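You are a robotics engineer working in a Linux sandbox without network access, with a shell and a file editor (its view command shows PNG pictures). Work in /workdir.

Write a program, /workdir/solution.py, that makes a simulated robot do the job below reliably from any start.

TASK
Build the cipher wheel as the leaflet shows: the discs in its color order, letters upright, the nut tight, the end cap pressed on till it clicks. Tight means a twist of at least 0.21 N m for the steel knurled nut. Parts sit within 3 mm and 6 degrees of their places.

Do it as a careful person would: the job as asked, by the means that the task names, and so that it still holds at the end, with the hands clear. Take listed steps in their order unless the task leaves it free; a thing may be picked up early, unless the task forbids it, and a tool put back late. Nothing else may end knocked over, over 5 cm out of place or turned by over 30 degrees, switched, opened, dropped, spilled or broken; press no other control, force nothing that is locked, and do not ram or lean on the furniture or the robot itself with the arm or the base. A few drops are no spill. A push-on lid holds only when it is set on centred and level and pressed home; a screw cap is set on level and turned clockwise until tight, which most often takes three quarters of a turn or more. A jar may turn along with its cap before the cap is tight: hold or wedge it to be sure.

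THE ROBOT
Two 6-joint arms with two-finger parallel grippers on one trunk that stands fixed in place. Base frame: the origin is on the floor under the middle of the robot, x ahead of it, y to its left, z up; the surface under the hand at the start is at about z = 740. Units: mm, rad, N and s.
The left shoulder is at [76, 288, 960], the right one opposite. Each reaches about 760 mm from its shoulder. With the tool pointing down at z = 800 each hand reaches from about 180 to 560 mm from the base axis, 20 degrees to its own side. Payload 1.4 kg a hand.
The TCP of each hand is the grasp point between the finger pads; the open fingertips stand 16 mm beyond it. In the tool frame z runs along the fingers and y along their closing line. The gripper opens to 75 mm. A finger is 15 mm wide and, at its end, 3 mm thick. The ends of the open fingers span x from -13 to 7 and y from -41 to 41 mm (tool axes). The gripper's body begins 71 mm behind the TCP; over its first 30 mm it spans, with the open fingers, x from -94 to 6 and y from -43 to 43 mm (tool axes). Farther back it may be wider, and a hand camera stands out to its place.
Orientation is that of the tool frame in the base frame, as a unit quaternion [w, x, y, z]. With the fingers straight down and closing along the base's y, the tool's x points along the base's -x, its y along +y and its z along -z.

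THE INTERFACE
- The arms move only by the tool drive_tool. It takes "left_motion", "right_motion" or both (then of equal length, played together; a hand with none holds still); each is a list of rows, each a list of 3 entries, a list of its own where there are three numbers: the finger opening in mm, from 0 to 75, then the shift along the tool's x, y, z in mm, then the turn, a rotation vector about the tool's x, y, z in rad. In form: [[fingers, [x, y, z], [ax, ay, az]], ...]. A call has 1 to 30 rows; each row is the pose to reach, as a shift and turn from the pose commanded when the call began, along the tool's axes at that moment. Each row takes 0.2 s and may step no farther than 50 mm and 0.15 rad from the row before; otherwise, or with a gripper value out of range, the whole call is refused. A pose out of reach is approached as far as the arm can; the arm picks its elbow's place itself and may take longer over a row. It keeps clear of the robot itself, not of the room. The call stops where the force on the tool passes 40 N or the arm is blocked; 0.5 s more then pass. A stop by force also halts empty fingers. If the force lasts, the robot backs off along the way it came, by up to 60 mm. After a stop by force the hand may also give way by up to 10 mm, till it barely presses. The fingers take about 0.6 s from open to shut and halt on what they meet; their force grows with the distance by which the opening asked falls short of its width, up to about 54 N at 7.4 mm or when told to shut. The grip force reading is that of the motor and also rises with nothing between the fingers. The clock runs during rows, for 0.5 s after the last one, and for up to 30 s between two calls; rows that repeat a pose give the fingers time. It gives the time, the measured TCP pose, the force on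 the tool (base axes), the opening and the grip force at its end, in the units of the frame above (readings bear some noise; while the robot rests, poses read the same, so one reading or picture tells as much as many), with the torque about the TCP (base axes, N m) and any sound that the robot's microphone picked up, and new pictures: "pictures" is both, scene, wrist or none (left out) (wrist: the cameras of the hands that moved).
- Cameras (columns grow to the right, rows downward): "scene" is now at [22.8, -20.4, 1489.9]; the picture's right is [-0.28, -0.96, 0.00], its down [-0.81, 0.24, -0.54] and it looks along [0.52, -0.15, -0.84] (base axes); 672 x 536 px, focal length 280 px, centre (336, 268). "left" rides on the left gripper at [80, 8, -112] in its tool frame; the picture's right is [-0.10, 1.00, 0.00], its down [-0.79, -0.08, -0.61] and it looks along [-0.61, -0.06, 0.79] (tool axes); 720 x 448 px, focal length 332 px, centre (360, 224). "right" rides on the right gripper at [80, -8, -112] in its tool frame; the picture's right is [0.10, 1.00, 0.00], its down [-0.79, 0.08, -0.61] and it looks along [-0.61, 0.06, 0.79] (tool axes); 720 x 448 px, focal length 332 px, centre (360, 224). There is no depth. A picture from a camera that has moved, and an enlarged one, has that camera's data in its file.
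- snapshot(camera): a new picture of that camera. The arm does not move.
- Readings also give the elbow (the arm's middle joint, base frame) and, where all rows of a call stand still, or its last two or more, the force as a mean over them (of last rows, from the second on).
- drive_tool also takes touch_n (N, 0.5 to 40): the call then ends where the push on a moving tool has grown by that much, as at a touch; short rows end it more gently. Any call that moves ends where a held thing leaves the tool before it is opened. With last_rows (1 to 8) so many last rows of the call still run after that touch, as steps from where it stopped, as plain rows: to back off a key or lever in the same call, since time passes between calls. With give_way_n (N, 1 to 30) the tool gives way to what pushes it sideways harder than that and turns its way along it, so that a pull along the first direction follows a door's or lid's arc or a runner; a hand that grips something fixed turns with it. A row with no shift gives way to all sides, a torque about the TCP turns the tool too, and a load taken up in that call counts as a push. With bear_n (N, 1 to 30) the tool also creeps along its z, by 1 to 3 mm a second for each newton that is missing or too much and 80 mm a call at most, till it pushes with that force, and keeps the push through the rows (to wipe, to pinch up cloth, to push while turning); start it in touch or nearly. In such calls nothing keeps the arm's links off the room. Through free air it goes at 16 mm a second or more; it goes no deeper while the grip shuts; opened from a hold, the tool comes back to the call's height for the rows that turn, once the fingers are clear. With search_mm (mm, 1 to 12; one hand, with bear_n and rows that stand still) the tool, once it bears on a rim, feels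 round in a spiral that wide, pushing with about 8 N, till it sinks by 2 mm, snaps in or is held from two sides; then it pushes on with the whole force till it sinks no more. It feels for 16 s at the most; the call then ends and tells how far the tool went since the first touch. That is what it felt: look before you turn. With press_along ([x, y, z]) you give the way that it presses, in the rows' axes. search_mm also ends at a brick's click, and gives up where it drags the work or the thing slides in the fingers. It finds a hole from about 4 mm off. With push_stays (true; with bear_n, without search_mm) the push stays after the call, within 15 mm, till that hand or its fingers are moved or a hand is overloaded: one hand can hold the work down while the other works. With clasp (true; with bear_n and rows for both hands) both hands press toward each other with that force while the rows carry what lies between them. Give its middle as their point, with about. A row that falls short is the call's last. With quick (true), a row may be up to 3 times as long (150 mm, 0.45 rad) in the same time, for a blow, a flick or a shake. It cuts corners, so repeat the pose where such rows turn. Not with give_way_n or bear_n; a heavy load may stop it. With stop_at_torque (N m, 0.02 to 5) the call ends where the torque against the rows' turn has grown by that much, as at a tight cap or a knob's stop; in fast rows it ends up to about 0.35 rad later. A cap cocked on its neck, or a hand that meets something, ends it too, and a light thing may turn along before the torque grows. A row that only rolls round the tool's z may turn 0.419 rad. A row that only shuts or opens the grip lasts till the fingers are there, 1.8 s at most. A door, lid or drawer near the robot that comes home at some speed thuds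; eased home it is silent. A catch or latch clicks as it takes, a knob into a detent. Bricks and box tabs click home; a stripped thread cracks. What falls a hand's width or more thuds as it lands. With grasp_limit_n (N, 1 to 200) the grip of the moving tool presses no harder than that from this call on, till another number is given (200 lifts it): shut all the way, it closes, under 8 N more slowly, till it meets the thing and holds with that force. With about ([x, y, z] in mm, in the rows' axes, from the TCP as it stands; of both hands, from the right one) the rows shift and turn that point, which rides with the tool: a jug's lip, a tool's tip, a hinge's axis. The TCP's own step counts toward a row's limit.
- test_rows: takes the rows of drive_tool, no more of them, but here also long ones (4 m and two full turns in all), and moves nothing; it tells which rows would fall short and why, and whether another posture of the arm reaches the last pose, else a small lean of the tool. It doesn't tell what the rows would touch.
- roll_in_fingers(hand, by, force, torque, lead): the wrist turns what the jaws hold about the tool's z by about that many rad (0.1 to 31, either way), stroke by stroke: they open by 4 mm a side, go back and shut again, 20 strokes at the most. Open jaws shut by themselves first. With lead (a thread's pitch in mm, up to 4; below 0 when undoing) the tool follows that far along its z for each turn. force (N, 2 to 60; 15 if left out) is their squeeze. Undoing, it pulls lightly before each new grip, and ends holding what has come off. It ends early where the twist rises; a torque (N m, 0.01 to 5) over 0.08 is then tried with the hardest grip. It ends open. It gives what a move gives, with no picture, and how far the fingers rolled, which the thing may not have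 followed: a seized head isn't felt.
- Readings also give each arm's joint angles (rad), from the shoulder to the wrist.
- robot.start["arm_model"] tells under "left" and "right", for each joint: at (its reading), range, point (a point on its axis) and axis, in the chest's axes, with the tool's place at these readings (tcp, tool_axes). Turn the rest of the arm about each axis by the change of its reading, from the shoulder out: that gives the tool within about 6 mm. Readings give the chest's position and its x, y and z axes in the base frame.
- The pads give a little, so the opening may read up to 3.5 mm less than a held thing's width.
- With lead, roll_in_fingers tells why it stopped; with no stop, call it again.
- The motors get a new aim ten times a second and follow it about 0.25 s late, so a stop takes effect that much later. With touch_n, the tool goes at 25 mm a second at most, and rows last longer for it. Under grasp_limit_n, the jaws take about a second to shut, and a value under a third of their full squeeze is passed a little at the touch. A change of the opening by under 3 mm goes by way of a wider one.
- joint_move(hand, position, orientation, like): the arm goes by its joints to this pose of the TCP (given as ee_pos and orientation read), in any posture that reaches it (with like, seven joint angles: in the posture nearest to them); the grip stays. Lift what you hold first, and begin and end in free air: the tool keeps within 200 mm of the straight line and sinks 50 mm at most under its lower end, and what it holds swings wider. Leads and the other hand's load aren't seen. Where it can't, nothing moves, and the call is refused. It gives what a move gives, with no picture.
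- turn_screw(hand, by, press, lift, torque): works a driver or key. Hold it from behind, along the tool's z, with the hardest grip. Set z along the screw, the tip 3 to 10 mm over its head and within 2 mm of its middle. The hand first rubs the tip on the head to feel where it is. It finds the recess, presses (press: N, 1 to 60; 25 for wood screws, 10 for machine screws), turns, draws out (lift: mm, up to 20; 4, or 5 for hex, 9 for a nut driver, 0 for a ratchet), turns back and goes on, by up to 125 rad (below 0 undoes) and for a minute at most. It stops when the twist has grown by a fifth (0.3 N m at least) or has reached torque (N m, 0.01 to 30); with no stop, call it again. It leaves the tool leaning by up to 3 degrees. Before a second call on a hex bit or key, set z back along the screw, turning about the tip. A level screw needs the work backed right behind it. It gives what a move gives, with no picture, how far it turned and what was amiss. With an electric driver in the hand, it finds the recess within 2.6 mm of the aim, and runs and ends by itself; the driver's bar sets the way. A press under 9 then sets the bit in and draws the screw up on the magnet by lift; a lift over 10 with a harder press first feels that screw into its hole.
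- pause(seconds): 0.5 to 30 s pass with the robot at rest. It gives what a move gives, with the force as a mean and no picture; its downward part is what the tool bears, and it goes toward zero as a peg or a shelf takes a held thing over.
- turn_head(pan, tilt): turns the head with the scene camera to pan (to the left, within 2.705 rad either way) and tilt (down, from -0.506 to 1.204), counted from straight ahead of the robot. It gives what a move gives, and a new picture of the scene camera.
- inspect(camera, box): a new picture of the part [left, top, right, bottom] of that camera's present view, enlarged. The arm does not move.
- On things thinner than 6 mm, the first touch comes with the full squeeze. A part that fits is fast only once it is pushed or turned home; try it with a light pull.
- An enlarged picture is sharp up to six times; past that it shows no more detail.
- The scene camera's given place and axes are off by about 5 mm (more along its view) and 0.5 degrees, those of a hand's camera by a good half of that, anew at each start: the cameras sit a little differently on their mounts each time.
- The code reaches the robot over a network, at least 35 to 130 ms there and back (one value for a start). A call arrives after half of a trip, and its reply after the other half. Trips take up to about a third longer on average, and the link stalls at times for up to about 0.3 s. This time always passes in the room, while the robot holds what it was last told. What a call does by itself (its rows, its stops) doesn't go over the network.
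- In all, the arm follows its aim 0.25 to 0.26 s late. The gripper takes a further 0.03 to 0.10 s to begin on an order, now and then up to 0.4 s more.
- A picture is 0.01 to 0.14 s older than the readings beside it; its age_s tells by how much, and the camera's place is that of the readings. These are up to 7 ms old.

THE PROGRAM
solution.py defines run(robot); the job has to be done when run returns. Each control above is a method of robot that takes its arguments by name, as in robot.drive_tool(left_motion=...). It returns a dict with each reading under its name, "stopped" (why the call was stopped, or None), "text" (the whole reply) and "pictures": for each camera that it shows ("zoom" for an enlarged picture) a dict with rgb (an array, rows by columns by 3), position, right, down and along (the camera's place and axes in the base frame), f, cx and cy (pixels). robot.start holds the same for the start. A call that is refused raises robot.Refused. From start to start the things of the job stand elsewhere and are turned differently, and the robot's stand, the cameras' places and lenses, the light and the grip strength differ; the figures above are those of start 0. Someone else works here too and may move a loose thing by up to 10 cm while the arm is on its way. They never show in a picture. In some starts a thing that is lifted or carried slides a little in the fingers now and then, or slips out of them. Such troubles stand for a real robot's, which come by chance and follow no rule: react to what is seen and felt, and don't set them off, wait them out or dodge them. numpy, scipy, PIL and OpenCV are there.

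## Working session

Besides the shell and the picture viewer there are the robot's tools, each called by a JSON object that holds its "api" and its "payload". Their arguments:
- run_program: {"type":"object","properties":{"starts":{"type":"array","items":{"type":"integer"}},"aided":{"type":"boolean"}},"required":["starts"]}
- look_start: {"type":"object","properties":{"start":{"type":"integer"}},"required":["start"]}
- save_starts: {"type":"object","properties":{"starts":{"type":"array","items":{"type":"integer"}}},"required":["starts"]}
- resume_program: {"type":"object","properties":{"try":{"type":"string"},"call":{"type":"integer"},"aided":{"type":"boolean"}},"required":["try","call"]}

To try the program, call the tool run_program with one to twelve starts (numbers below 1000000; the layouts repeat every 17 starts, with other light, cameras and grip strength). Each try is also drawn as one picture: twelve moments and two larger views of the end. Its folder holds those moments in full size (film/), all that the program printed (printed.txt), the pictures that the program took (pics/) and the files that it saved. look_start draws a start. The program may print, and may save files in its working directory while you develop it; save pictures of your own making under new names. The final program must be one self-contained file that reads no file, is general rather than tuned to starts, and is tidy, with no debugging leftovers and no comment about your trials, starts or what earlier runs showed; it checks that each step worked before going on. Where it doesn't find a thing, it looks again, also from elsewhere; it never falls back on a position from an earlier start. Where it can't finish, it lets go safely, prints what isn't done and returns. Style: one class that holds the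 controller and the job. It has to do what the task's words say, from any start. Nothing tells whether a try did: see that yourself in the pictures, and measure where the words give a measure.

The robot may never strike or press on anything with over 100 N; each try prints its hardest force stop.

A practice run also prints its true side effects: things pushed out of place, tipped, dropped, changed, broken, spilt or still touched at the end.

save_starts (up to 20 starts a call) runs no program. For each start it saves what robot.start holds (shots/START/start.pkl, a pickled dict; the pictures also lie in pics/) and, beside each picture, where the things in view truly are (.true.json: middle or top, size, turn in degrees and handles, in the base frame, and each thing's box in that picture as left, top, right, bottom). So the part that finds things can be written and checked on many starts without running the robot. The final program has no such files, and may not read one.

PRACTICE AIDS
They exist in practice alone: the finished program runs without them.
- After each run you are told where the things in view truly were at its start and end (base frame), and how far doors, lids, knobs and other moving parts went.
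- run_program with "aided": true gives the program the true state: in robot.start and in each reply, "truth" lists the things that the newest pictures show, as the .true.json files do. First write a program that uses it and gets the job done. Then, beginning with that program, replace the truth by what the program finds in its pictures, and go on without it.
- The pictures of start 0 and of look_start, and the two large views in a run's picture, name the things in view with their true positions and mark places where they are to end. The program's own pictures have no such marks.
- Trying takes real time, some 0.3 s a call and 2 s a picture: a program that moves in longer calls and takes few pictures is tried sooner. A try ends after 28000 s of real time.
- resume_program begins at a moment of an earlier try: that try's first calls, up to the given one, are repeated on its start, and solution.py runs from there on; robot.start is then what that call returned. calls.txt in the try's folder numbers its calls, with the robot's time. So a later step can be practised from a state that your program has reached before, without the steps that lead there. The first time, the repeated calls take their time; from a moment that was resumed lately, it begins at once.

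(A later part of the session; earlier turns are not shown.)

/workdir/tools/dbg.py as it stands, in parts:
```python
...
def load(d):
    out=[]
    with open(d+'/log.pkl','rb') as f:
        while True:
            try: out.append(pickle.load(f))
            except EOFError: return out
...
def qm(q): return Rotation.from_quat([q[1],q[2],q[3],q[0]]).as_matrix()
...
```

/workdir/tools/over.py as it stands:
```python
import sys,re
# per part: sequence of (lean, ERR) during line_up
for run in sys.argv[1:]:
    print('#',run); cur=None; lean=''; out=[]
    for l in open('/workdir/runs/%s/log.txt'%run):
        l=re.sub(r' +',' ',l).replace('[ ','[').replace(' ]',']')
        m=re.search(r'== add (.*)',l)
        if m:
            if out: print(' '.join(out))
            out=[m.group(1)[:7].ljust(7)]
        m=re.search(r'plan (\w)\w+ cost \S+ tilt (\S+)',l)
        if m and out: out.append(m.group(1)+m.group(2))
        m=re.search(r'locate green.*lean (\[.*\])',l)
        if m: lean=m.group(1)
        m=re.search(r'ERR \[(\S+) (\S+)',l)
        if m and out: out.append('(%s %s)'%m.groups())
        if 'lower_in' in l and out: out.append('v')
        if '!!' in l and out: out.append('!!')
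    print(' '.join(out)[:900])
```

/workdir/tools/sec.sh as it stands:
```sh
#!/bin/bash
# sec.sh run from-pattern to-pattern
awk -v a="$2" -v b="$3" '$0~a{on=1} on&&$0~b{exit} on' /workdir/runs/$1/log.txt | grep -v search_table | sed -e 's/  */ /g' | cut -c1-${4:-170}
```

View /workdir/runs/021_start52/film.png

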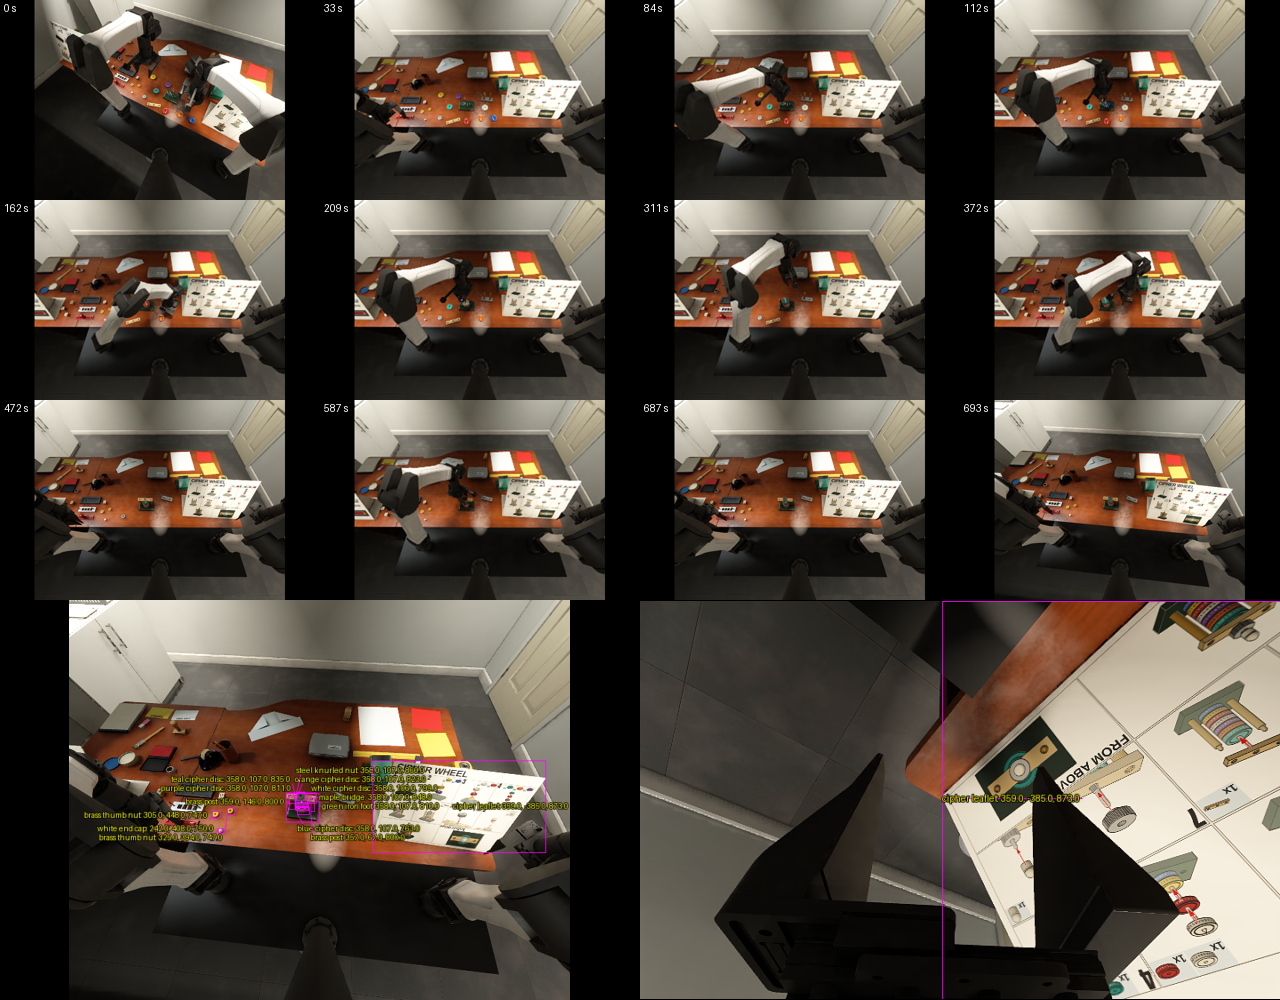

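```bash
cd /workdir && cat tools/loc.py; cat tools/dbg.py; python3 tools/loc.py 021_start52 262 264 266 270; grep -n '==\|!!\|plan \|site' runs/021_start46/log.txt | tail -32;  grep -v search_table runs/021_start48/log.txt | cut -c1-170 | tail -70
```

```text
exec(open('/workdir/tools/dbg.py').read())
# loc.py run n n ...  : whole pictures with locate results drawn
ns=list(map(int,sys.argv[2:]))
ev=loadviews('runs/'+sys.argv[1])
ims=[]
for n in ns:
    es=[e for e in ev if e.n==n and e.name in('locate','fit_held')]
    if not es: continue
    view=mkview(es[-1]); im=canvas(view,1)
    for e in es:
        v=mkview(e)
        if e.name=='locate': show(im,v,e.args[0],e.result)
        else: show(im,v,e.args[1],e.result,(0,255,255))
    cv2.putText(im,str(n),(5,20),0,.7,(255,255,0),2)
    ims.append(im)
if len(ims)%2: ims.append(ims[0]*0)
save('view/p1.png',np.vstack([np.hstack(ims[i:i+2]) for i in range(0,len(ims),2)]))
import sys,pickle,glob,json,time,numpy as np,cv2,math
np.set_printoptions(precision=2,suppress=True,linewidth=170)
for f in sorted(glob.glob('/workdir/src/[a-y]_*.py')): exec(compile(open(f).read(),f,'exec'))
def load(d):
    out=[]
    with open(d+'/log.pkl','rb') as f:
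        while True:
            try: out.append(pickle.load(f))
            except EOFError: return out
def canvas(view,scale=2):
    im=(view.rgb*255).astype(np.uint8)
    return cv2.resize(im,None,fx=scale,fy=scale,interpolation=cv2.INTER_CUBIC)
def dots(img,view,P,col=(255,0,255),r=12):
    scale=img.shape[0]/view.rgb.shape[0]
    for u in (project(view,P)+.5)*scale-.5:
        if abs(u).max()<1e4: cv2.circle(img,(int(u[0]*16),int(u[1]*16)),r,col,-1,cv2.LINE_AA,4)
def show(img,view,solids,place,col=(255,0,255)):
    dots(img,view,to_world(place,visible_edges(view,solids,place,3)[0]),col)
def save(f,img): cv2.imwrite(f,img[...,::-1])
def qm(q): return Rotation.from_quat([q[1],q[2],q[3],q[0]]).as_matrix()
def unplain(x):
    if isinstance(x,tuple) and len(x)==2 and x[0]=='Solid': return Solid(*x[1])
    if isinstance(x,list): return [unplain(v) for v in x]
    return x
def loadviews(d):
    out=[]
    with open(d+'/views.pkl','rb') as f:
        while True:
            try: n,name,v,a,r,truth=pickle.load(f)
            except EOFError: return out
            out.append(SimpleNamespace(n=n,name=name,v=v,args=unplain(a),result=r,truth=truth,dir=d))
def mkview(e):
    v=e.v; rgb=cv2.imread(e.dir+'/views/'+v['file'])[...,::-1]
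    view=make_view(dict(rgb=rgb,right=v['axes'][:,0],down=v['axes'][:,1],along=v['axes'][:,2],position=v['origin'],f=v['focal'],cx=v['centre'][0]+.5,cy=v['centre'][1]+.5))
    view.clear=np.unpackbits(v['clear'])[:view.clear.size].reshape(view.clear.shape).copy()
    view.screens=[(unplain(a),b) for a,b in v.get('screens',[])]
    return view
195: 50 147.1 == add red disc
196: 50 147.1     plan left cost 7.4 tilt -10 take yaw 10
199: 51 160.8     plan left cost 8.6 tilt -10 take yaw 30
207: 54 167.6 !! sight the red disc is not where it was seen
208: 54 167.6 == back_off
211: 56 170.0 == survey
233: 60 176.0 == add red disc
234: 60 176.0     plan left cost 7.4 tilt -10 take yaw 10
237: 61 190.5     plan None
238: 61 190.5 == relay red disc
239: 61 190.5     plan None
240: 61 190.5     plan None
241: 61 190.5     plan None
242: 61 190.5     plan None
243: 61 190.5     plan None
244: 61 190.5     plan None
246: 61 190.5 !! drag_out the red disc is out of reach
247: 61 190.5 == back_off
250: 63 194.8 == survey
272: 67 200.2 == add red disc
273: 67 200.2     plan left cost 7.4 tilt -10 take yaw 10
276: 68 213.3     plan None
277: 68 213.3 == relay red disc
278: 68 213.3     plan None
279: 68 213.3     plan None
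280: 68 213.3     plan None
281: 68 213.3     plan None
282: 68 213.3     plan None
283: 68 213.3     plan None
285: 68 213.3 !! drag_out the red disc is out of reach
286: 68 213.3 == back_off
289: 70 217.2 == survey
 41 118.0     locate green m 0.60 q 0.68 d [ 2.7 -1.9 -0. ] yaw 0.5 lean [ 0. -0.] 0.3s
 41 118.0  - grasp right foot
 42 119.2      drive r 1  [606.5 -16.1 862.8] gap 49.9 F [0.3, 0.3, -0.1] M [-0.02, -0.01, -0.02]  
 43 120.8      drive r 5 {'touch_n': 4} [605.4 -15.4 842. ] gap 49.9 F [0.2, 1.1, 0.8] M [0.03, 0.02, -0.02]  
 43 120.8     locate green m 0.61 q 0.70 d [-0.8  0.9  0.2] yaw 0.1 lean [-0.1  0. ] 0.3s
 44 122.7      drive r 2  [606.4 -15.6 842.5] gap 7.6 F [0.5, 0.6, 1.1] M [-0.09, -0.04, 0.03]  
 45 124.3      drive r 5  [583.6 -26.7 857.5] gap 7.9 F [-1.2, -0.5, -12.4] M [0.02, -0.03, 0.01]  
 45 124.3 !! grasp the right arm does not get where it is sent
 45 124.3 == back_off
 45 124.3  - put_down right
 45 124.3     put yaw (29, 4.4)
 46 126.8      drive r 4  [602.1 -15.8 872.7] gap 7.9 F [4.2, 2.1, -12.4] M [-0.06, 0.15, -0.01]  
 47 129.1      drive r 9 {'touch_n': 10} [603.4 -14.2 842.9] gap 7.9 F [-0.6, -0.2, -0.9] M [-0.13, -0.09, -0.02] TOUCH row 8  
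 47 129.1  - release right
 48 130.1      drive r 1  [604.4 -13.2 845. ] gap 23.7 F [0.7, -0.4, 0.6] M [-0.05, 0.01, -0.01]  
 49 131.8      drive r 5  [604.8 -12.3 908.6] gap 23.7 F [-2.1, -1.9, -0.3] M [0.01, -0.01, 0.0]  
 49 131.8     locate green m 0.40 q 0.69 d [ 1.   2.5 -0.1] yaw 0.2 lean [ 0.1 -0. ] 0.3s
 49 131.8 == survey
 50 138.7      drive r 18  [ 166.3 -429.   949.7] gap 23.7 F [0.7, -0.9, 0.2] M [-0.02, 0.02, -0.01]  
 51 139.5      drive r 1  [ 156.7 -439.   949.3] gap 23.7 F [-1.1, 1.0, -0.4] M [-0.02, 0.0, -0.01]  
 54 140.6 == get_ready
 54 140.6     site [430. -40. 740.] from [613.1  -9.3 740. ] []
 54 140.6     plan right cost 8.5 tilt 40 take yaw 29
 55 155.4      drive r 18  [589.1 -20.5 868.9] gap 49.7 F [1.5, 0.9, 0.2] M [0.01, -0.01, -0.06]  
 56 156.4      drive r 2  [601.5 -14.2 866.1] gap 49.7 F [-1.5, -0.2, 1.2] M [0.0, -0.01, -0.03]  
 56 156.4     locate green m 0.59 q 0.67 d [ 3.  -1.9  0.2] yaw 0.6 lean [-0.1 -0. ] 0.3s
 56 156.4  - grasp right foot
 57 157.6      drive r 1  [603.7 -15.1 862.7] gap 49.7 F [-3.1, -1.1, 0.3] M [0.03, 0.0, -0.05]  
 58 159.0      drive r 4 {'touch_n': 4} [602.3 -14.3 843.1] gap 49.7 F [-2.4, -0.6, 0.1] M [-0.01, 0.0, 0.03]  
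 58 159.0     locate green m 0.62 q 0.69 d [-1.4  0.9 -0.6] yaw -0.0 lean [0.1 0.1] 0.3s
 59 160.8      drive r 2  [602.3 -13.9 841.7] gap 7.6 F [-0.1, 0.6, 1.4] M [-0.08, 0.03, 0.02]  
 60 162.4      drive r 5  [581.7 -24.5 859.4] gap 8.0 F [-1.6, -0.2, -11.8] M [0.0, -0.03, 0.01]  
 60 162.4 !! grasp the right arm does not get where it is sent
 60 162.4 == back_off
 60 162.4  - put_down right
 60 162.4     put yaw (29, 4.2)
 61 164.8      drive r 3  [597.9 -16.6 868. ] gap 8.0 F [-4.5, -1.4, -12.8] M [-0.03, 0.05, 0.01]  
 62 167.1      drive r 9 {'touch_n': 10} [599.2 -17.2 842.4] gap 8.0 F [0.2, 0.9, -1.1] M [-0.1, -0.12, 0.0] TOUCH row 8  
 62 167.1  - release right
 63 168.1      drive r 1  [600.4 -16.7 845.2] gap 23.7 F [-1.6, -0.5, -0.6] M [0.0, 0.03, 0.01]  
 64 169.7      drive r 5  [602.4 -16.  906.2] gap 23.7 F [-1.5, -1.8, -0.2] M [0.01, -0.05, -0.01]  
 64 169.7     locate green m 0.42 q 0.66 d [2.6 1.8 0.4] yaw -1.3 lean [0.1 0.1] 0.3s
 64 169.7 == survey
 65 177.1      drive r 18  [ 168.7 -430.4  950.2] gap 23.7 F [-1.1, 0.6, -0.4] M [-0.02, -0.02, -0.02]  
 66 178.0      drive r 1  [ 157.6 -441.2  949.8] gap 23.7 F [0.0, -0.2, -0.1] M [0.01, 0.01, -0.01]  
 69 179.1 == get_ready
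 69 179.1     site [430. -40. 740.] from [609.3 -11.2 740. ] []
 69 179.1     plan right cost 8.5 tilt 40 take yaw 27
 70 194.1      drive r 18  [582.5 -21.9 867.8] gap 49.7 F [-3.8, -1.6, 0.2] M [-0.01, 0.04, -0.03]  
 71 195.1      drive r 2  [595.4 -14.3 864.8] gap 49.7 F [-2.3, -1.7, -0.6] M [0.02, 0.0, -0.02]  
 71 195.1     locate green m 0.58 q 0.67 d [ 3.  -1.6 -0.2] yaw 0.5 lean [-0.2 -0.1] 0.4s
 71 195.1  - grasp right foot
 72 196.5      drive r 1  [598.8 -15.3 862.5] gap 49.7 F [0.1, -0.7, 0.0] M [-0.01, -0.01, 0.02]  
 73 198.1      drive r 5 {'touch_n': 4} [597.2 -16.9 843.3] gap 49.7 F [0.3, -1.1, 0.2] M [0.01, 0.01, -0.04]  
 73 198.1     locate green m 0.62 q 0.70 d [-0.5  0.4  0.3] yaw -0.0 lean [-0.1 -0. ] 0.3s
 74 199.9      drive r 2  [599.3 -15.7 842.2] gap 7.6 F [-0.8, 0.9, 0.3] M [-0.28, -0.01, -0.02]  
 75 201.5      drive r 5  [578.8 -27.3 858.8] gap 7.6 F [0.9, 0.0, -12.3] M [0.01, -0.07, 0.0]  
 75 201.5 !! grasp the right arm does not get where it is sent
 75 201.5 == back_off
 75 201.5  - put_down right
 75 201.5     put yaw (27, 4.0)
 76 204.1      drive r 4  [596.6 -16.3 871.4] gap 7.6 F [-2.8, -1.9, -12.4] M [-0.04, 0.02, -0.02]  
 77 206.4      drive r 9 {'touch_n': 10} [595.1 -17.1 843.1] gap 7.8 F [0.0, 1.3, -1.0] M [-0.28, -0.01, -0.04] TOUCH row 8  
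 77 206.4  - release right
 78 207.4      drive r 1  [597.5 -16.  845.9] gap 24.0 F [-0.8, 0.5, -0.3] M [0.01, 0.02, -0.02]  
 79 209.0      drive r 5  [597.7 -16.6 909.6] gap 24.0 F [0.1, -0.7, -0.1] M [0.03, -0.03, 0.01]  
 79 209.0     locate green m 0.41 q 0.67 d [3.4 1.4 0.4] yaw 0.1 lean [0.2 0.1] 0.3s
 79 209.0 == survey
 80 216.3      drive r 18  [ 154.4 -434.9  946.2] gap 24.0 F [0.1, 0.3, -0.8] M [0.0, -0.02, 0.03]  
 83 217.4 END cpu 79
```

View /workdir/view/p1.png

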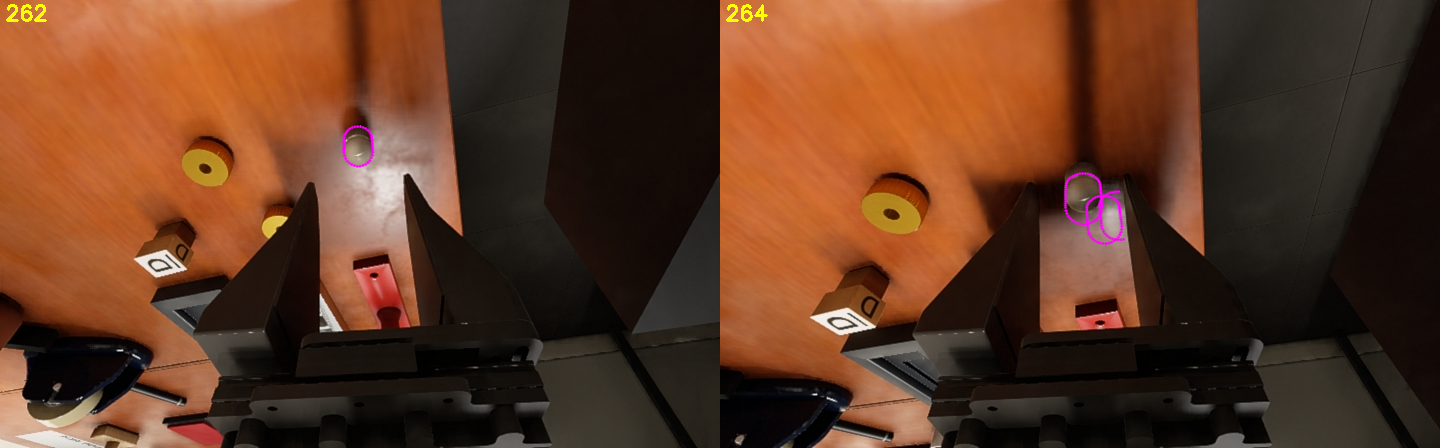

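```bash
cd /workdir && python3 - <<'E'
exec(open('tools/dbg.py').read())
L=load('runs/021_start48')
for n,name,r,kw in L:
    if n in (44,45,46,47,48):
        q=qm(r['right_orientation']); print(n,r['right_ee_pos'],'tilt',np.degrees(np.arccos(-q[2,2])).round(1),r['right_joint angles'])
        print('   ',[l[:260] for l in r['text'].split('\n') if not l.startswith(('t:','left_','right_','chest','head','truth'))])
L=load('runs/021_start46')
for n,name,r,kw in L:
    if n in (51,52,53,54,61):
        q=qm(r['left_orientation']); print(n,r['left_ee_pos'],'tilt',np.degrees(np.arccos(-q[2,2])).round(1),r['left_joint angles'])
        print('   ',[l[:260] for l in r['text'].split('\n') if not l.startswith(('t:','left_','right_','chest','head','truth'))])
E
sed -n 195,208p runs/021_start46/log.txt | cut -c1-200; grep -n 'lean \[.*shift' runs/021_start46/log.txt; sed -n 478,494p runs/021_start52/log.txt | cut -c1-200
```

```text
44 [606.4, -15.6, 842.5] tilt 40.5 [0.471, 1.023, 0.0, 0.963, 0.45, 1.552, 0.037]
    ["right joints allow a turn about the tool's z of: [1.92, -2.094]"]
45 [583.6, -26.7, 857.5] tilt 33.2 [0.473, 1.016, 0.0, 0.862, 0.686, 1.55, 0.035]
    ["right joints allow a turn about the tool's z of: [1.92, -2.094]"]
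46 [602.1, -15.8, 872.7] tilt 39.8 [0.475, 0.991, 0.0, 0.897, 0.56, 1.555, 0.04]
    ["right joints allow a turn about the tool's z of: [1.92, -2.094]"]
47 [603.4, -14.2, 842.9] tilt 39.2 [0.476, 1.033, 0.0, 0.929, 0.496, 1.555, 0.04]
    ["right joints allow a turn about the tool's z of: [1.92, -2.094]", "stopped in row 8 (right hand): the force on the tool changed by as much as was asked; the commanded pose now lies on the row's line, as far along as the tool got"]
48 [604.4, -13.2, 845.0] tilt 39.5 [0.478, 1.035, 0.0, 0.922, 0.497, 1.557, 0.04]
    ["right joints allow a turn about the tool's z of: [1.92, -2.094]"]
51 [213.7, 317.1, 801.5] tilt 12.8 [-0.059, 0.23, 0.0, 2.431, 0.688, 1.653, 0.126]
    ["left joints allow a turn about the tool's z of: [1.745, -1.396]"]
52 [215.8, 302.8, 796.8] tilt 11.1 [-0.103, 0.218, 0.0, 2.459, 0.656, 1.602, 0.431]
    ["left joints allow a turn about the tool's z of: [2.094, -1.047]"]
53 [211.6, 301.1, 780.1] tilt 11.0 [-0.098, 0.265, 0.0, 2.498, 0.567, 1.6, 0.438]
    ["left joints allow a turn about the tool's z of: [2.094, -0.873]"]
54 [210.7, 300.0, 758.6] tilt 11.3 [-0.094, 0.36, 0.0, 2.513, 0.464, 1.599, 0.442]
    ["left joints allow a turn about the tool's z of: [2.094, -0.873]", "stopped in row 6 (left hand): the force on the tool changed by as much as was asked; the commanded pose now lies on the row's line, as far along as the tool got"]
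61 [218.6, 313.5, 806.3] tilt 12.7 [-0.049, 0.229, 0.0, 2.403, 0.719, 1.644, 0.143]
    ["left joints allow a turn about the tool's z of: [1.92, -1.571]"]
 50 147.1 == add red disc
 50 147.1     plan left cost 7.4 tilt -10 take yaw 10
 51 160.8      drive l 12  [213.7 317.1 801.5] gap 65.5 F [0.1, 0.8, -0.2] M [-0.03, 0.01, 0.02]  
 51 160.8     locate red m 0.46 q 0.44 d [  0.5 -15.   -6. ] yaw 0.0 lean [0. 0.] 0.2s
 51 160.8     plan left cost 8.6 tilt -10 take yaw 30
 52 164.3      drive l 9  [215.8 302.8 796.8] gap 65.5 F [0.9, -0.6, -1.1] M [0.01, 0.02, -0.03]  
 52 164.3     locate red m 0.71 q 0.69 d [-6.2 -0.9  8.9] yaw -0.0 lean [0.1 0.1] 0.2s
 52 164.3  - grasp left red disc
 53 165.7      drive l 2  [211.6 301.1 780.1] gap 65.5 F [0.2, 0.2, 0.4] M [0.0, -0.01, 0.0]  
 54 167.6      drive l 6 {'touch_n': 4} [210.7 300.  758.6] gap 65.5 F [0.8, 0.6, 0.2] M [0.02, 0.0, 0.01] TOUCH row 6  
 54 167.6     locate red m 0.04 q 0.06 d [-0.3  1.2  0. ] yaw 0.0 lean [-0. -0.] 0.1s
 54 167.6     search_table red  0.0s
 54 167.6 !! sight the red disc is not where it was seen
 54 167.6 == back_off
35:  7  26.9     lean [-5.6 -1.9  0. ] shift [  2.6 -11.4   0.1]
42: 10  41.0     lean [ 0.  -1.1  1. ] shift [ 6.   4.5 -1.5]
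150 404.3     locate maple m 0.78 q 0.91 d [ 0.2 -0.7  0.5] yaw 0.1 lean [-0.9 -0.4] 0.2s
151 405.7      drive l 2  [229.8 190.  757. ] gap 23.2 F [0.3, -0.1, 0.5] M [-0.01, -0.03, -0.05]  
152 407.1      drive l 4  [229.7 189.9 785.4] gap 23.2 F [-0.1, -0.1, -0.8] M [0.01, 0.02, -0.02]  
152 407.1     fit_held  m 0.60 q 0.77 d [-0.7 -0.  -1.2] rot [ 0.  -0.2  0.1] 0.3s
152 407.1     put yaw (-91, 4.4)
152 407.1  - peek left bridge
153 411.3      drive l 11  [326.8  96.8 915.4] gap 23.2 F [-0.4, 0.0, -0.3] M [-0.02, 0.0, 0.03]  
153 411.3     fit_held  m 0.65 q 0.84 d [0.1 0.1 0.1] rot [-0.   0.3 -0.1] 0.3s
153 411.3     locate green m 0.38 q 0.61 d [-0.5  0.1 -2.2] yaw 0.4 lean [0.1 0.6] 0.4s
153 411.3     OVER est [-25.2  -2.7 161.5] true [-25.  -3. 158.] tilt 0 ERR [-0.3  0.2  3.5]
153 411.3  - line_up left bridge
154 413.5      drive l 4  [352.  100.4 901.3] gap 23.2 F [-0.8, 0.5, -1.0] M [-0.02, 0.01, 0.01]  
154 413.5     fit_held  m 0.58 q 0.78 d [0.1 0.1 0.1] rot [-0.   0.3 -0.1] 0.3s
154 413.5     locate green m 0.21 q 0.68 d [0.6 0.6 3.1] yaw 0.2 lean [ 0.1 -0. ] 0.3s
154 413.5     search_table green  0.0s
154 413.5 !! sight the foot is not where it was seen
154 413.5 == back_off
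```

```bash
cd /workdir && python3 tools/loc.py 021_start46 51 54 && cp view/p1.png view/p2.png && python3 tools/loc.py 021_start52 153 154 && python3 -c "
import cv2,numpy as np
a=cv2.imread('view/p2.png');b=cv2.imread('view/p1.png');cv2.imwrite('view/p1.png',np.vstack([a,b]))"
```

```text
(no output)
```

View /workdir/view/p1.png

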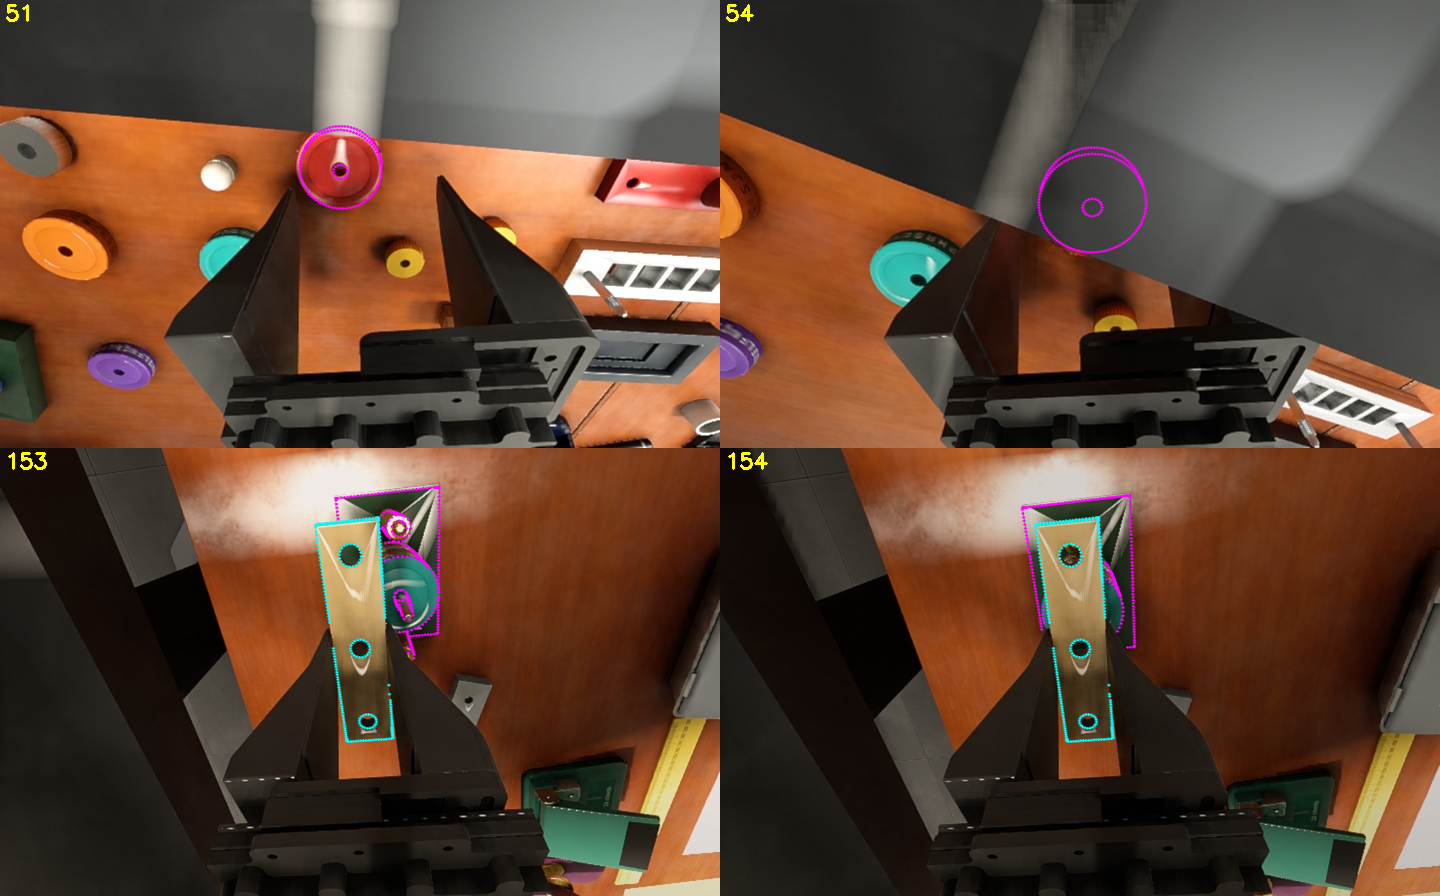

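```bash
cd /workdir && python3 tools/over.py 021_start45 021_start40 021_start36 021_start43 021_start47 021_start52 | cut -c1-200; tools/sec.sh 021_start45 '== add first post' '!! add' 150 | grep -v 'fit_held\|locate' | head -70
```

```text
# 021_start45
blue di r25 (-0.6 0.9) (-0.2 -0.7) (-0.2 -0.4) (-0.6 -0.1) (-0.8 -1.1) v
yellow  r15 (-1.4 -1.2) (-1.7 -1.6) (-0.7 -2.5) v
red dis r15 (0.5 0.6) (0.1 -0.5) (0. -0.4) (-0.1 -0.6) v
white d r5 (0.9 2.6) (0.4 1.2) (0.7 0.8) (0.6 0.7) v
purple  l10 (0.5 0.) (-0.3 0.1) v
orange  r5 (1.7 1.4) (2.1 1.4) v
teal di l15 (0.3 0.1) (0.2 -0.3) (0.5 0.4) v
first p r5 (0.3 4.2) (-0. 3.8) (0.1 3.9) v (-0. 3.3) (-0.2 3.7) v (-0.2 4.) (-0.2 3.5) v (0.3 3.7) (0.1 3.6) (0.1 4.) (-0.2 3.7) v (0.1 3.6) (0.5 3.8) v (0.7 3.6) (-0.1 3.4) v (0.2 3.7) (0.8 3.5) v (0
first p (2.1 -4.8) (2. -5.3) v (2.1 -4.7) (1.7 -5.5) v (2. -5.7) (1.9 -4.7) (2.4 -5.6) v (1.9 -5.5) (1.5 -5.4) (1.5 -5.9) v (1.4 -5.7) (1.8 -6.) (1.8 -6.4) (1.8 -5.8) v (2. -6.2) (1.7 -6.3) v
second  r10 (0. -0.9) (-0.1 -0.7) (-0.1 -0.8) (-0.2 -0.9) v
bridge  r0 (0.7 1.1) (0.4 0.2) v
nut     r0 (0.2 0.3) (-0.4 0.9) (-0.3 0.6) v
end cap r-5 (0.6 0.6) (0.8 0.2) (0.5 0.) (0.8 0.2) v
# 021_start40
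blue di r20 (0.8 0.4) (0.9 0.3) (0.2 0.6) (0. 0.5) (0.5 -0.) v
yellow  l15 (1.4 0.3) (0.8 0.) v
red dis l15 (0.2 -0.1) (0.4 0.1) v
white d l15 (0.4 0.4) (1.1 0.3) (0.7 -0.4) v
purple  l15 (0.9 0.6) (0.8 0.7) (0.5 0.4) v
orange  r-10 (-3. -3.1) (-2.8 -1.6) (-2.7 -0.5) (-3.6 -0.5) v (-4.5 0.3) (-4.3 -0.2) (-3.8 0.7) (-3.3 0.6) (-3.8 0.5) (-4.2 1.1) v (-3.7 0.3) (-3.4 0.9) (-3. 0.5) (-3.5 0.6) (-3.6 0.8) v (-2.8 0.7) (-
teal di l15 (0.2 -0.9) (0.9 -0.5) (0.9 0.) (0.5 0.) (1.1 -0.6) v
first p r15 (-1.5 1.9) (-0.7 0.9) (-1.2 0.9) v
second  r0 (0.2 -0.4) (0.2 -1.2) v
bridge  r-5 (-0.3 0.) (-0.3 -0.4) (0.7 0.3) (0.7 -0.4) (0.1 0.1) v
nut     r-5 (-1.2 0.6) (-0.8 1.2) (-0.2 1.2) v
end cap r15 (2.2 2.4) (1.6 2.4) (1.6 2.4) (1.2 2.1) (1.5 2.5) (1.7 2.5) v (1.1 2.5) (1.5 2.4) (1.2 3.) v (1.1 2.) (1.2 2.6) v (1.6 2.6) (1.9 3.2) v (1.7 2.2) (1.8 2.3) v (1.9 2.9) (1.8 2.9) (1.3 2.5) 
end cap (2.9 1.9) (2.2 1.9) (2.3 1.9) (1.8 1.8) (2. 1.6) v (2.6 2.1) (2.5 2.1) (2.3 1.6) (2.8 1.2) v (2.7 1.8) (1.8 1.4) (2.2 1.7) v
# 021_start36
blue di r10 (-0. 0.8) (0.6 0.6) (0.6 0.5) (0.8 -0.) (0.2 1.) v
yellow  l15 (-0.1 0.6) (-0.1 0.6) (0.2 0.8) v
red dis l20 (0.9 1.) (1. 0.1) (0.1 1.) v
white d r15 (0. 0.6) (-0.2 0.1) (-0.6 0.1) v
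purple  l25 (0.6 1.3) (0.5 0.7) (0.4 0.8) v (0.2 0.9) v (0.6 0.8) (0.4 1.3) v (0.1 1.) (0.1 1.5) v
orange  r25 (-0.3 -1.7) (0.3 -0.7) (-0.2 -0.8) v
teal di l15 (-0.4 -0.3) (-0.5 -0.2) (-0.2 -0.1) (0. -0.4) (0.3 -0.3) v
first p r25 (2.7 -0.5) (3.2 -0.3) (3.4 0.2) v
second  r25 (0.7 -0.7) (0.5 -0.) (-0.2 -0.6) (-0.1 -0.3) v
bridge  r5 (-0.2 0.3) (0.7 0.5) (1.1 0.4) (0.3 0.4) (1.6 0.6) v
nut     l15 (0.8 0.) (0.8 0.6) (1. -0.5) (1.2 -0.6) v
end cap l15 (2.6 -2.7) (2.1 -2.3) v
# 021_start43
blue di r0 (-0.6 -2.5) (-0.7 -1.7) (-0.4 -0.9) (-0.2 -0.8) v
yellow  l10 (1.4 -1.1) (0.1 -0.5) (-0.2 -0.6) v
red dis l10 (1.9 -1.6) (1.6 -2.) (1.7 -2.) v
white d l25 (-0.1 0.3) (0.4 0.) (-0. -0.2) (0. 0.4) v
purple  l10 (0.4 0.7) (0.4 -0.1) v
orange  l10 (1.2 -1.9) (0.6 -1.7) (1.2 -2.1) v
teal di l10 (0.3 -0.1) (-0.4 -0.9) (0.2 -0.9) v
first p r15 (1.2 -0.2) (1. -0.1) (1. 0.2) (1.3 -0.1) v (1.1 0.1) v
second  r10 (0.8 -1.) (0.9 -0.8) v
bridge  l10 (-0.1 -0.5) (0.4 -0.1) v
nut     l10 (1.8 -0.8) (2.3 -1.) (1.7 -1.1) v
end cap l10 (1.4 -0.4) (0.7 -0.7) (1.6 -0.) (1.4 0.) (1.5 -0.2) (1.2 0.1) v
# 021_start47
blue di l10 (0.2 -1.) (-0.1 -0.4) v
yellow  l10 (-0.9 -0.4) (-1.3 -0.) (-0.9 0.1) v
red dis l10 (-0.9 0.2) (-0.7 0.5) (-0.6 -0.1) (-1.2 0.) v
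white d r20 (-0.5 -1.1) (-0.5 -0.6) v
purple  l10 (0.1 -1.1) (-0.4 -0.9) (-0.8 -0.4) v
orange  l10 (0.4 -3.) (1.3 -1.7) v
teal di l10 (0.7 -2.9) (0.7 -2.3) (1.4 -1.7) v
first p r25 (2.1 0.3) (1.5 0.2) (2. 0.3) (2.3 -0.) (2. 0.8) v
second  r30 (1.2 0.3) (1.8 -0.4) (2.1 0.1) v
bridge  l15 (0.4 -0.3) (1. -0.8) (0.1 -0.6) v
nut     l5 (1.8 -0.6) (1.1 -0.2) (1. -0.4) v
end cap l15 (3. -2.5) (2.9 -2.2) (2.8 -2.5) (2.2 -2.1) v (2.9 -2.6) v (3.1 -2.9) (2.7 -2.3) (2.4 -2.2) v (2.4 -2.8) (2.3 -2.6) v (3. -2.5) (2.7 -2.8) v (3. -2.7) (2.5 -2.2) v (2.9 -3.1) (2.6 -3.) v (2
# 021_start52
blue di l15 (1.9 -1.3) (0.9 -0.8) (1.3 -0.8) v
yellow  l5 (0.8 0.8) (1. -0.2) (0.2 -0.5) v
red dis l-5 (4.5 -4.3) (4.4 -2.7) (4.1 -3.8) (3.4 -3.2) (3.9 -4.1) (3.6 -3.9) (3.9 -3.9) v
white d l5 (1.7 -1.9) (1. -1.4) v (1.3 -1.5) v
purple  l5 (0.7 -1.3) (0.3 -0.3) (0.9 0.) v
orange  l0 (1.1 -1.) (1.2 -1.4) (1.3 -1.6) (1.6 -1.) v
teal di l5 (1.8 -1.5) (1.4 -1.1) v
first p l20 (-0.2 -3.1) (0.3 -2.5) (-0.2 -1.8) (0.6 -1.) v
second  l0 !!
second  l0 (0.5 -0.5) (0.5 -0.7) (0.1 -1.1) v
bridge  l-10 (-0.3 0.2) !!
bridge  (-0.4 -0.2) (0. 0.4) (-0. -0.1) (-0.6 -0.5) v
nut     l0 !!
nut     l0 (-0. -6.3) (0.1 -4.2) (-0. -3.9) v (-0.7 -4.3) v (-0.4 -1.7) v
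end cap l-5 l10 !!
end cap l-5 l10 !!
107 285.4 == add first post
107 285.4 plan right cost 1.4 tilt 5 take yaw -2
108 290.4 drive l 18 [256.6 417.4 998.8] gap 62.7 F [1.5, 1.5, 0.4] M [-0.07, 0.0, 0.0] 
109 291.8 drive l 4 [158.5 439.2 950. ] gap 62.7 F [0.2, 1.1, 0.4] M [0.02, -0.01, 0.0] 
110 298.4 drive r 19 [ 405.6 -254.2 892.8] gap 29.7 F [-0.4, 0.9, 1.1] M [0.02, 0.0, -0.03] 
110 298.4 - grasp right first post
111 300.0 drive r 2 [ 398.6 -247.4 876.7] gap 29.7 F [-1.8, -0.4, 0.2] M [-0.04, -0.02, 0.0] 
112 302.2 drive r 8 {'touch_n': 4} [ 398.4 -247.3 838.1] gap 29.7 F [-0.3, -0.6, 0.1] M [0.01, 0.01, 0.03] 
113 303.9 drive r 2 [ 402.1 -247.6 843.2] gap 12.9 F [-0.4, -0.6, -0.5] M [0.02, 0.0, 0.02] 
114 305.3 drive r 4 [ 401.5 -247.2 869.8] gap 12.9 F [-1.2, -0.3, -2.0] M [-0.01, 0.0, 0.03] 
114 305.3 put yaw (90, 1.3)
114 305.3 - peek right first post
115 318.3 drive r 19 [398.9 -14. 871.8] gap 12.9 F [0.1, -0.5, -2.3] M [-0.03, 0.01, 0.01] 
115 318.3 OVER est [-2.9 0.2 28.6] true [-3.1 -2.9 30. ] tilt 4 ERR [ 0.3 4.2 -1.4]
115 318.3 - line_up right first post
116 320.0 drive r 2 [400.5 -14.6 866.2] gap 12.9 F [-1.1, -0.4, -1.3] M [-0.05, 0.03, 0.0] 
116 320.0 OVER est [-2.5 -0.3 23. ] true [-2.1 -2.9 24. ] tilt 4 ERR [-0. 3.8 -1. ]
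117 321.7 drive r 2 [403.3 -14.6 865.7] gap 12.9 F [-0.8, -1.7, -2.0] M [0.01, 0.01, 0.02] 
117 321.7 OVER est [ 0.8 -0.2 22.7] true [ 0.9 -2.9 24. ] tilt 4 ERR [ 0.1 3.9 -1.3]
117 321.7 - lower_in right first post
118 323.7 drive r 5 {'touch_n': 5} [404. -15.5 859. ] gap 12.9 F [-0.4, -0.5, 0.5] M [-0.04, 0.01, -0.02] TOUCH row 4 
119 324.8 drive r 3 {'touch_n': 9} [403.6 -15.9 858.9] gap 12.9 F [0.4, 0.4, 0.9] M [-0.04, 0.0, 0.03] TOUCH row 2 
120 325.8 drive r 2 [404.6 -15. 865.7] gap 12.9 F [0.1, 0.2, -2.1] M [0.0, 0.0, -0.01] 
120 325.8 - line_up right first post
121 326.8 drive r 2 [402.3 -15. 867.1] gap 12.9 F [1.5, 0.5, -0.7] M [-0.03, 0.0, 0.02] 
121 326.8 OVER est [ 0.6 -1.8 23.4] true [ 0.9 -3.9 25. ] tilt 4 ERR [-0. 3.3 -1.6]
122 328.3 drive r 2 [401.7 -13.3 867.6] gap 12.9 F [-1.1, 0.2, -1.8] M [-0.05, -0.01, 0.04] 
122 328.3 OVER est [ 0.4 -0.3 24.4] true [ 0.9 -2.9 26. ] tilt 4 ERR [-0.2 3.7 -1.6]
122 328.3 - lower_in right first post
123 330.4 drive r 5 {'touch_n': 5} [401.6 -13.8 858.9] gap 12.9 F [-0.7, -1.3, -1.1] M [-0.01, 0.0, 0.01] TOUCH row 4 
124 331.7 drive r 3 {'touch_n': 9} [400.8 -13.5 858.6] gap 12.9 F [-0.6, -1.5, -0.2] M [0.0, -0.03, -0.01] TOUCH row 3 
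125 332.7 drive r 2 [401.9 -12.8 865.8] gap 12.9 F [1.2, 1.3, -0.4] M [-0.04, -0.01, 0.03] 
125 332.7 - line_up right first post
126 333.7 drive r 2 [403.6 -13.1 866.6] gap 12.9 F [-1.4, -1.7, -1.3] M [-0.03, 0.0, -0.01] 
126 333.7 OVER est [ 0.2 2.5 23.8] true [ 0.9 -0.9 25. ] tilt 3 ERR [-0.2 4. -1.2]
127 335.4 drive r 2 [406.8 -15.7 866.3] gap 12.9 F [-0.1, -0.6, -0.9] M [-0.02, 0.02, -0.03] 
127 335.4 OVER est [ 3.1 -0.1 23.2] true [ 3.9 -2.9 24. ] tilt 3 ERR [-0.2 3.5 -0.8]
127 335.4 - lower_in right first post
128 337.3 drive r 5 {'touch_n': 5} [406.7 -15.2 859.4] gap 12.9 F [-1.0, -2.1, -0.5] M [-0.03, -0.03, -0.01] TOUCH row 4 
129 338.4 drive r 4 {'touch_n': 9} [406.4 -15.7 859.2] gap 12.9 F [-1.3, -0.8, -0.8] M [0.0, 0.01, -0.02] TOUCH row 2 
130 339.4 drive r 2 [406.8 -15.7 865.3] gap 12.9 F [0.6, 1.4, -1.6] M [-0.04, 0.01, 0.0] 
130 339.4 - line_up right first post
131 340.4 drive r 2 [400.7 -16.5 865.5] gap 12.9 F [0.9, 0.1, -1.0] M [-0.02, 0.0, 0.0] 
131 340.4 OVER est [-1.5 -3.1 22.4] true [-1.1 -5.9 23. ] tilt 4 ERR [ 0.3 3.7 -0.6]
132 342.0 drive r 2 [400.4 -12.8 867.8] gap 12.9 F [-1.2, -0.8, -0.6] M [-0.01, 0.0, -0.03] 
132 342.0 OVER est [-1.5 1.1 24.8] true [-1.1 -1.9 26. ] tilt 3 ERR [ 0.1 3.6 -1.2]
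133 343.7 drive r 2 [397.9 -14.3 866.2] gap 12.9 F [1.3, 1.3, -0.6] M [-0.03, 0.03, 0.01] 
133 343.7 OVER est [-4.8 -0.8 22.8] true [-4.1 -3.9 24. ] tilt 4 ERR [ 0.1 4. -1.2]
134 345.3 drive r 2 [399.9 -13.6 867.5] gap 12.9 F [-2.2, -0.7, -1.4] M [0.01, 0.01, -0.03] 
134 345.3 OVER est [-2.8 1.1 24.6] true [-2.1 -1.9 26. ] tilt 3 ERR [-0.2 3.7 -1.4]
134 345.3 - lower_in right first post
135 347.1 drive r 5 {'touch_n': 5} [399.9 -13.6 858.6] gap 12.9 F [-1.5, -1.9, -1.9] M [-0.03, -0.05, 0.0] TOUCH row 4 
136 348.2 drive r 3 {'touch_n': 9} [399.4 -13.7 859.3] gap 12.9 F [-0.9, -2.1, -0.6] M [-0.04, 0.0, 0.05] TOUCH row 2 
137 349.3 drive r 2 [400.4 -12.8 865.2] gap 12.9 F [-1.4, 0.0, -1.5] M [0.02, -0.02, 0.01] 
137 349.3 - line_up right first post
138 350.3 drive r 2 [404. -11.7 866.1] gap 12.9 F [-0.5, -1.2, -1.6] M [0.01, 0.0, 0.0] 
138 350.3 OVER est [ 0.4 4. 22.9] true [ 0.9 1.1 24. ] tilt 3 ERR [ 0.1 3.6 -1.1]
139 351.8 drive r 2 [405.2 -13.5 866.2] gap 12.9 F [-0.9, -1.1, -0.8] M [-0.01, -0.02, 0.0] 
139 351.8 OVER est [ 1.8 2.2 23. ] true [ 1.9 -0.9 24. ] tilt 3 ERR [ 0.5 3.8 -1. ]
139 351.8 - lower_in right first post
140 353.7 drive r 5 {'touch_n': 5} [404.4 -14.4 859. ] gap 12.9 F [-0.9, -0.9, -0.6] M [-0.02, -0.01, -0.02] TOUCH row 4 
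141 354.7 drive r 3 {'touch_n': 9} [404.1 -14.5 858.9] gap 12.9 F [-1.1, -0.1, -1.4] M [-0.03, -0.02, 0.01] TOUCH row 2 
142 355.8 drive r 2 [405.2 -13.5 866.4] gap 12.9 F [0.3, 0.1, -2.1] M [0.01, -0.02, 0.01] 
142 355.8 - line_up right first post
143 356.8 drive r 2 [401.6 -18.6 866.4] gap 12.9 F [0.2, 1.1, -1.3] M [-0.03, -0.03, -0.04] 
143 356.8 OVER est [-2.2 -3.1 23.2] true [-2.1 -5.9 24. ] tilt 4 ERR [ 0.7 3.6 -0.8]
144 358.2 drive r 2 [401.9 -18.7 866.3] gap 12.9 F [-1.1, 0.7, -1.6] M [0.0, 0.02, 0.01] 
144 358.2 OVER est [-1.9 -3.4 23.3] true [-1.1 -5.9 24. ] tilt 3 ERR [-0.1 3.4 -0.7]
144 358.2 - lower_in right first post
145 360.3 drive r 5 {'touch_n': 5} [401.9 -18.1 860.1] gap 12.9 F [-1.6, -1.6, -0.5] M [-0.04, 0.0, 0.02] TOUCH row 4 
```

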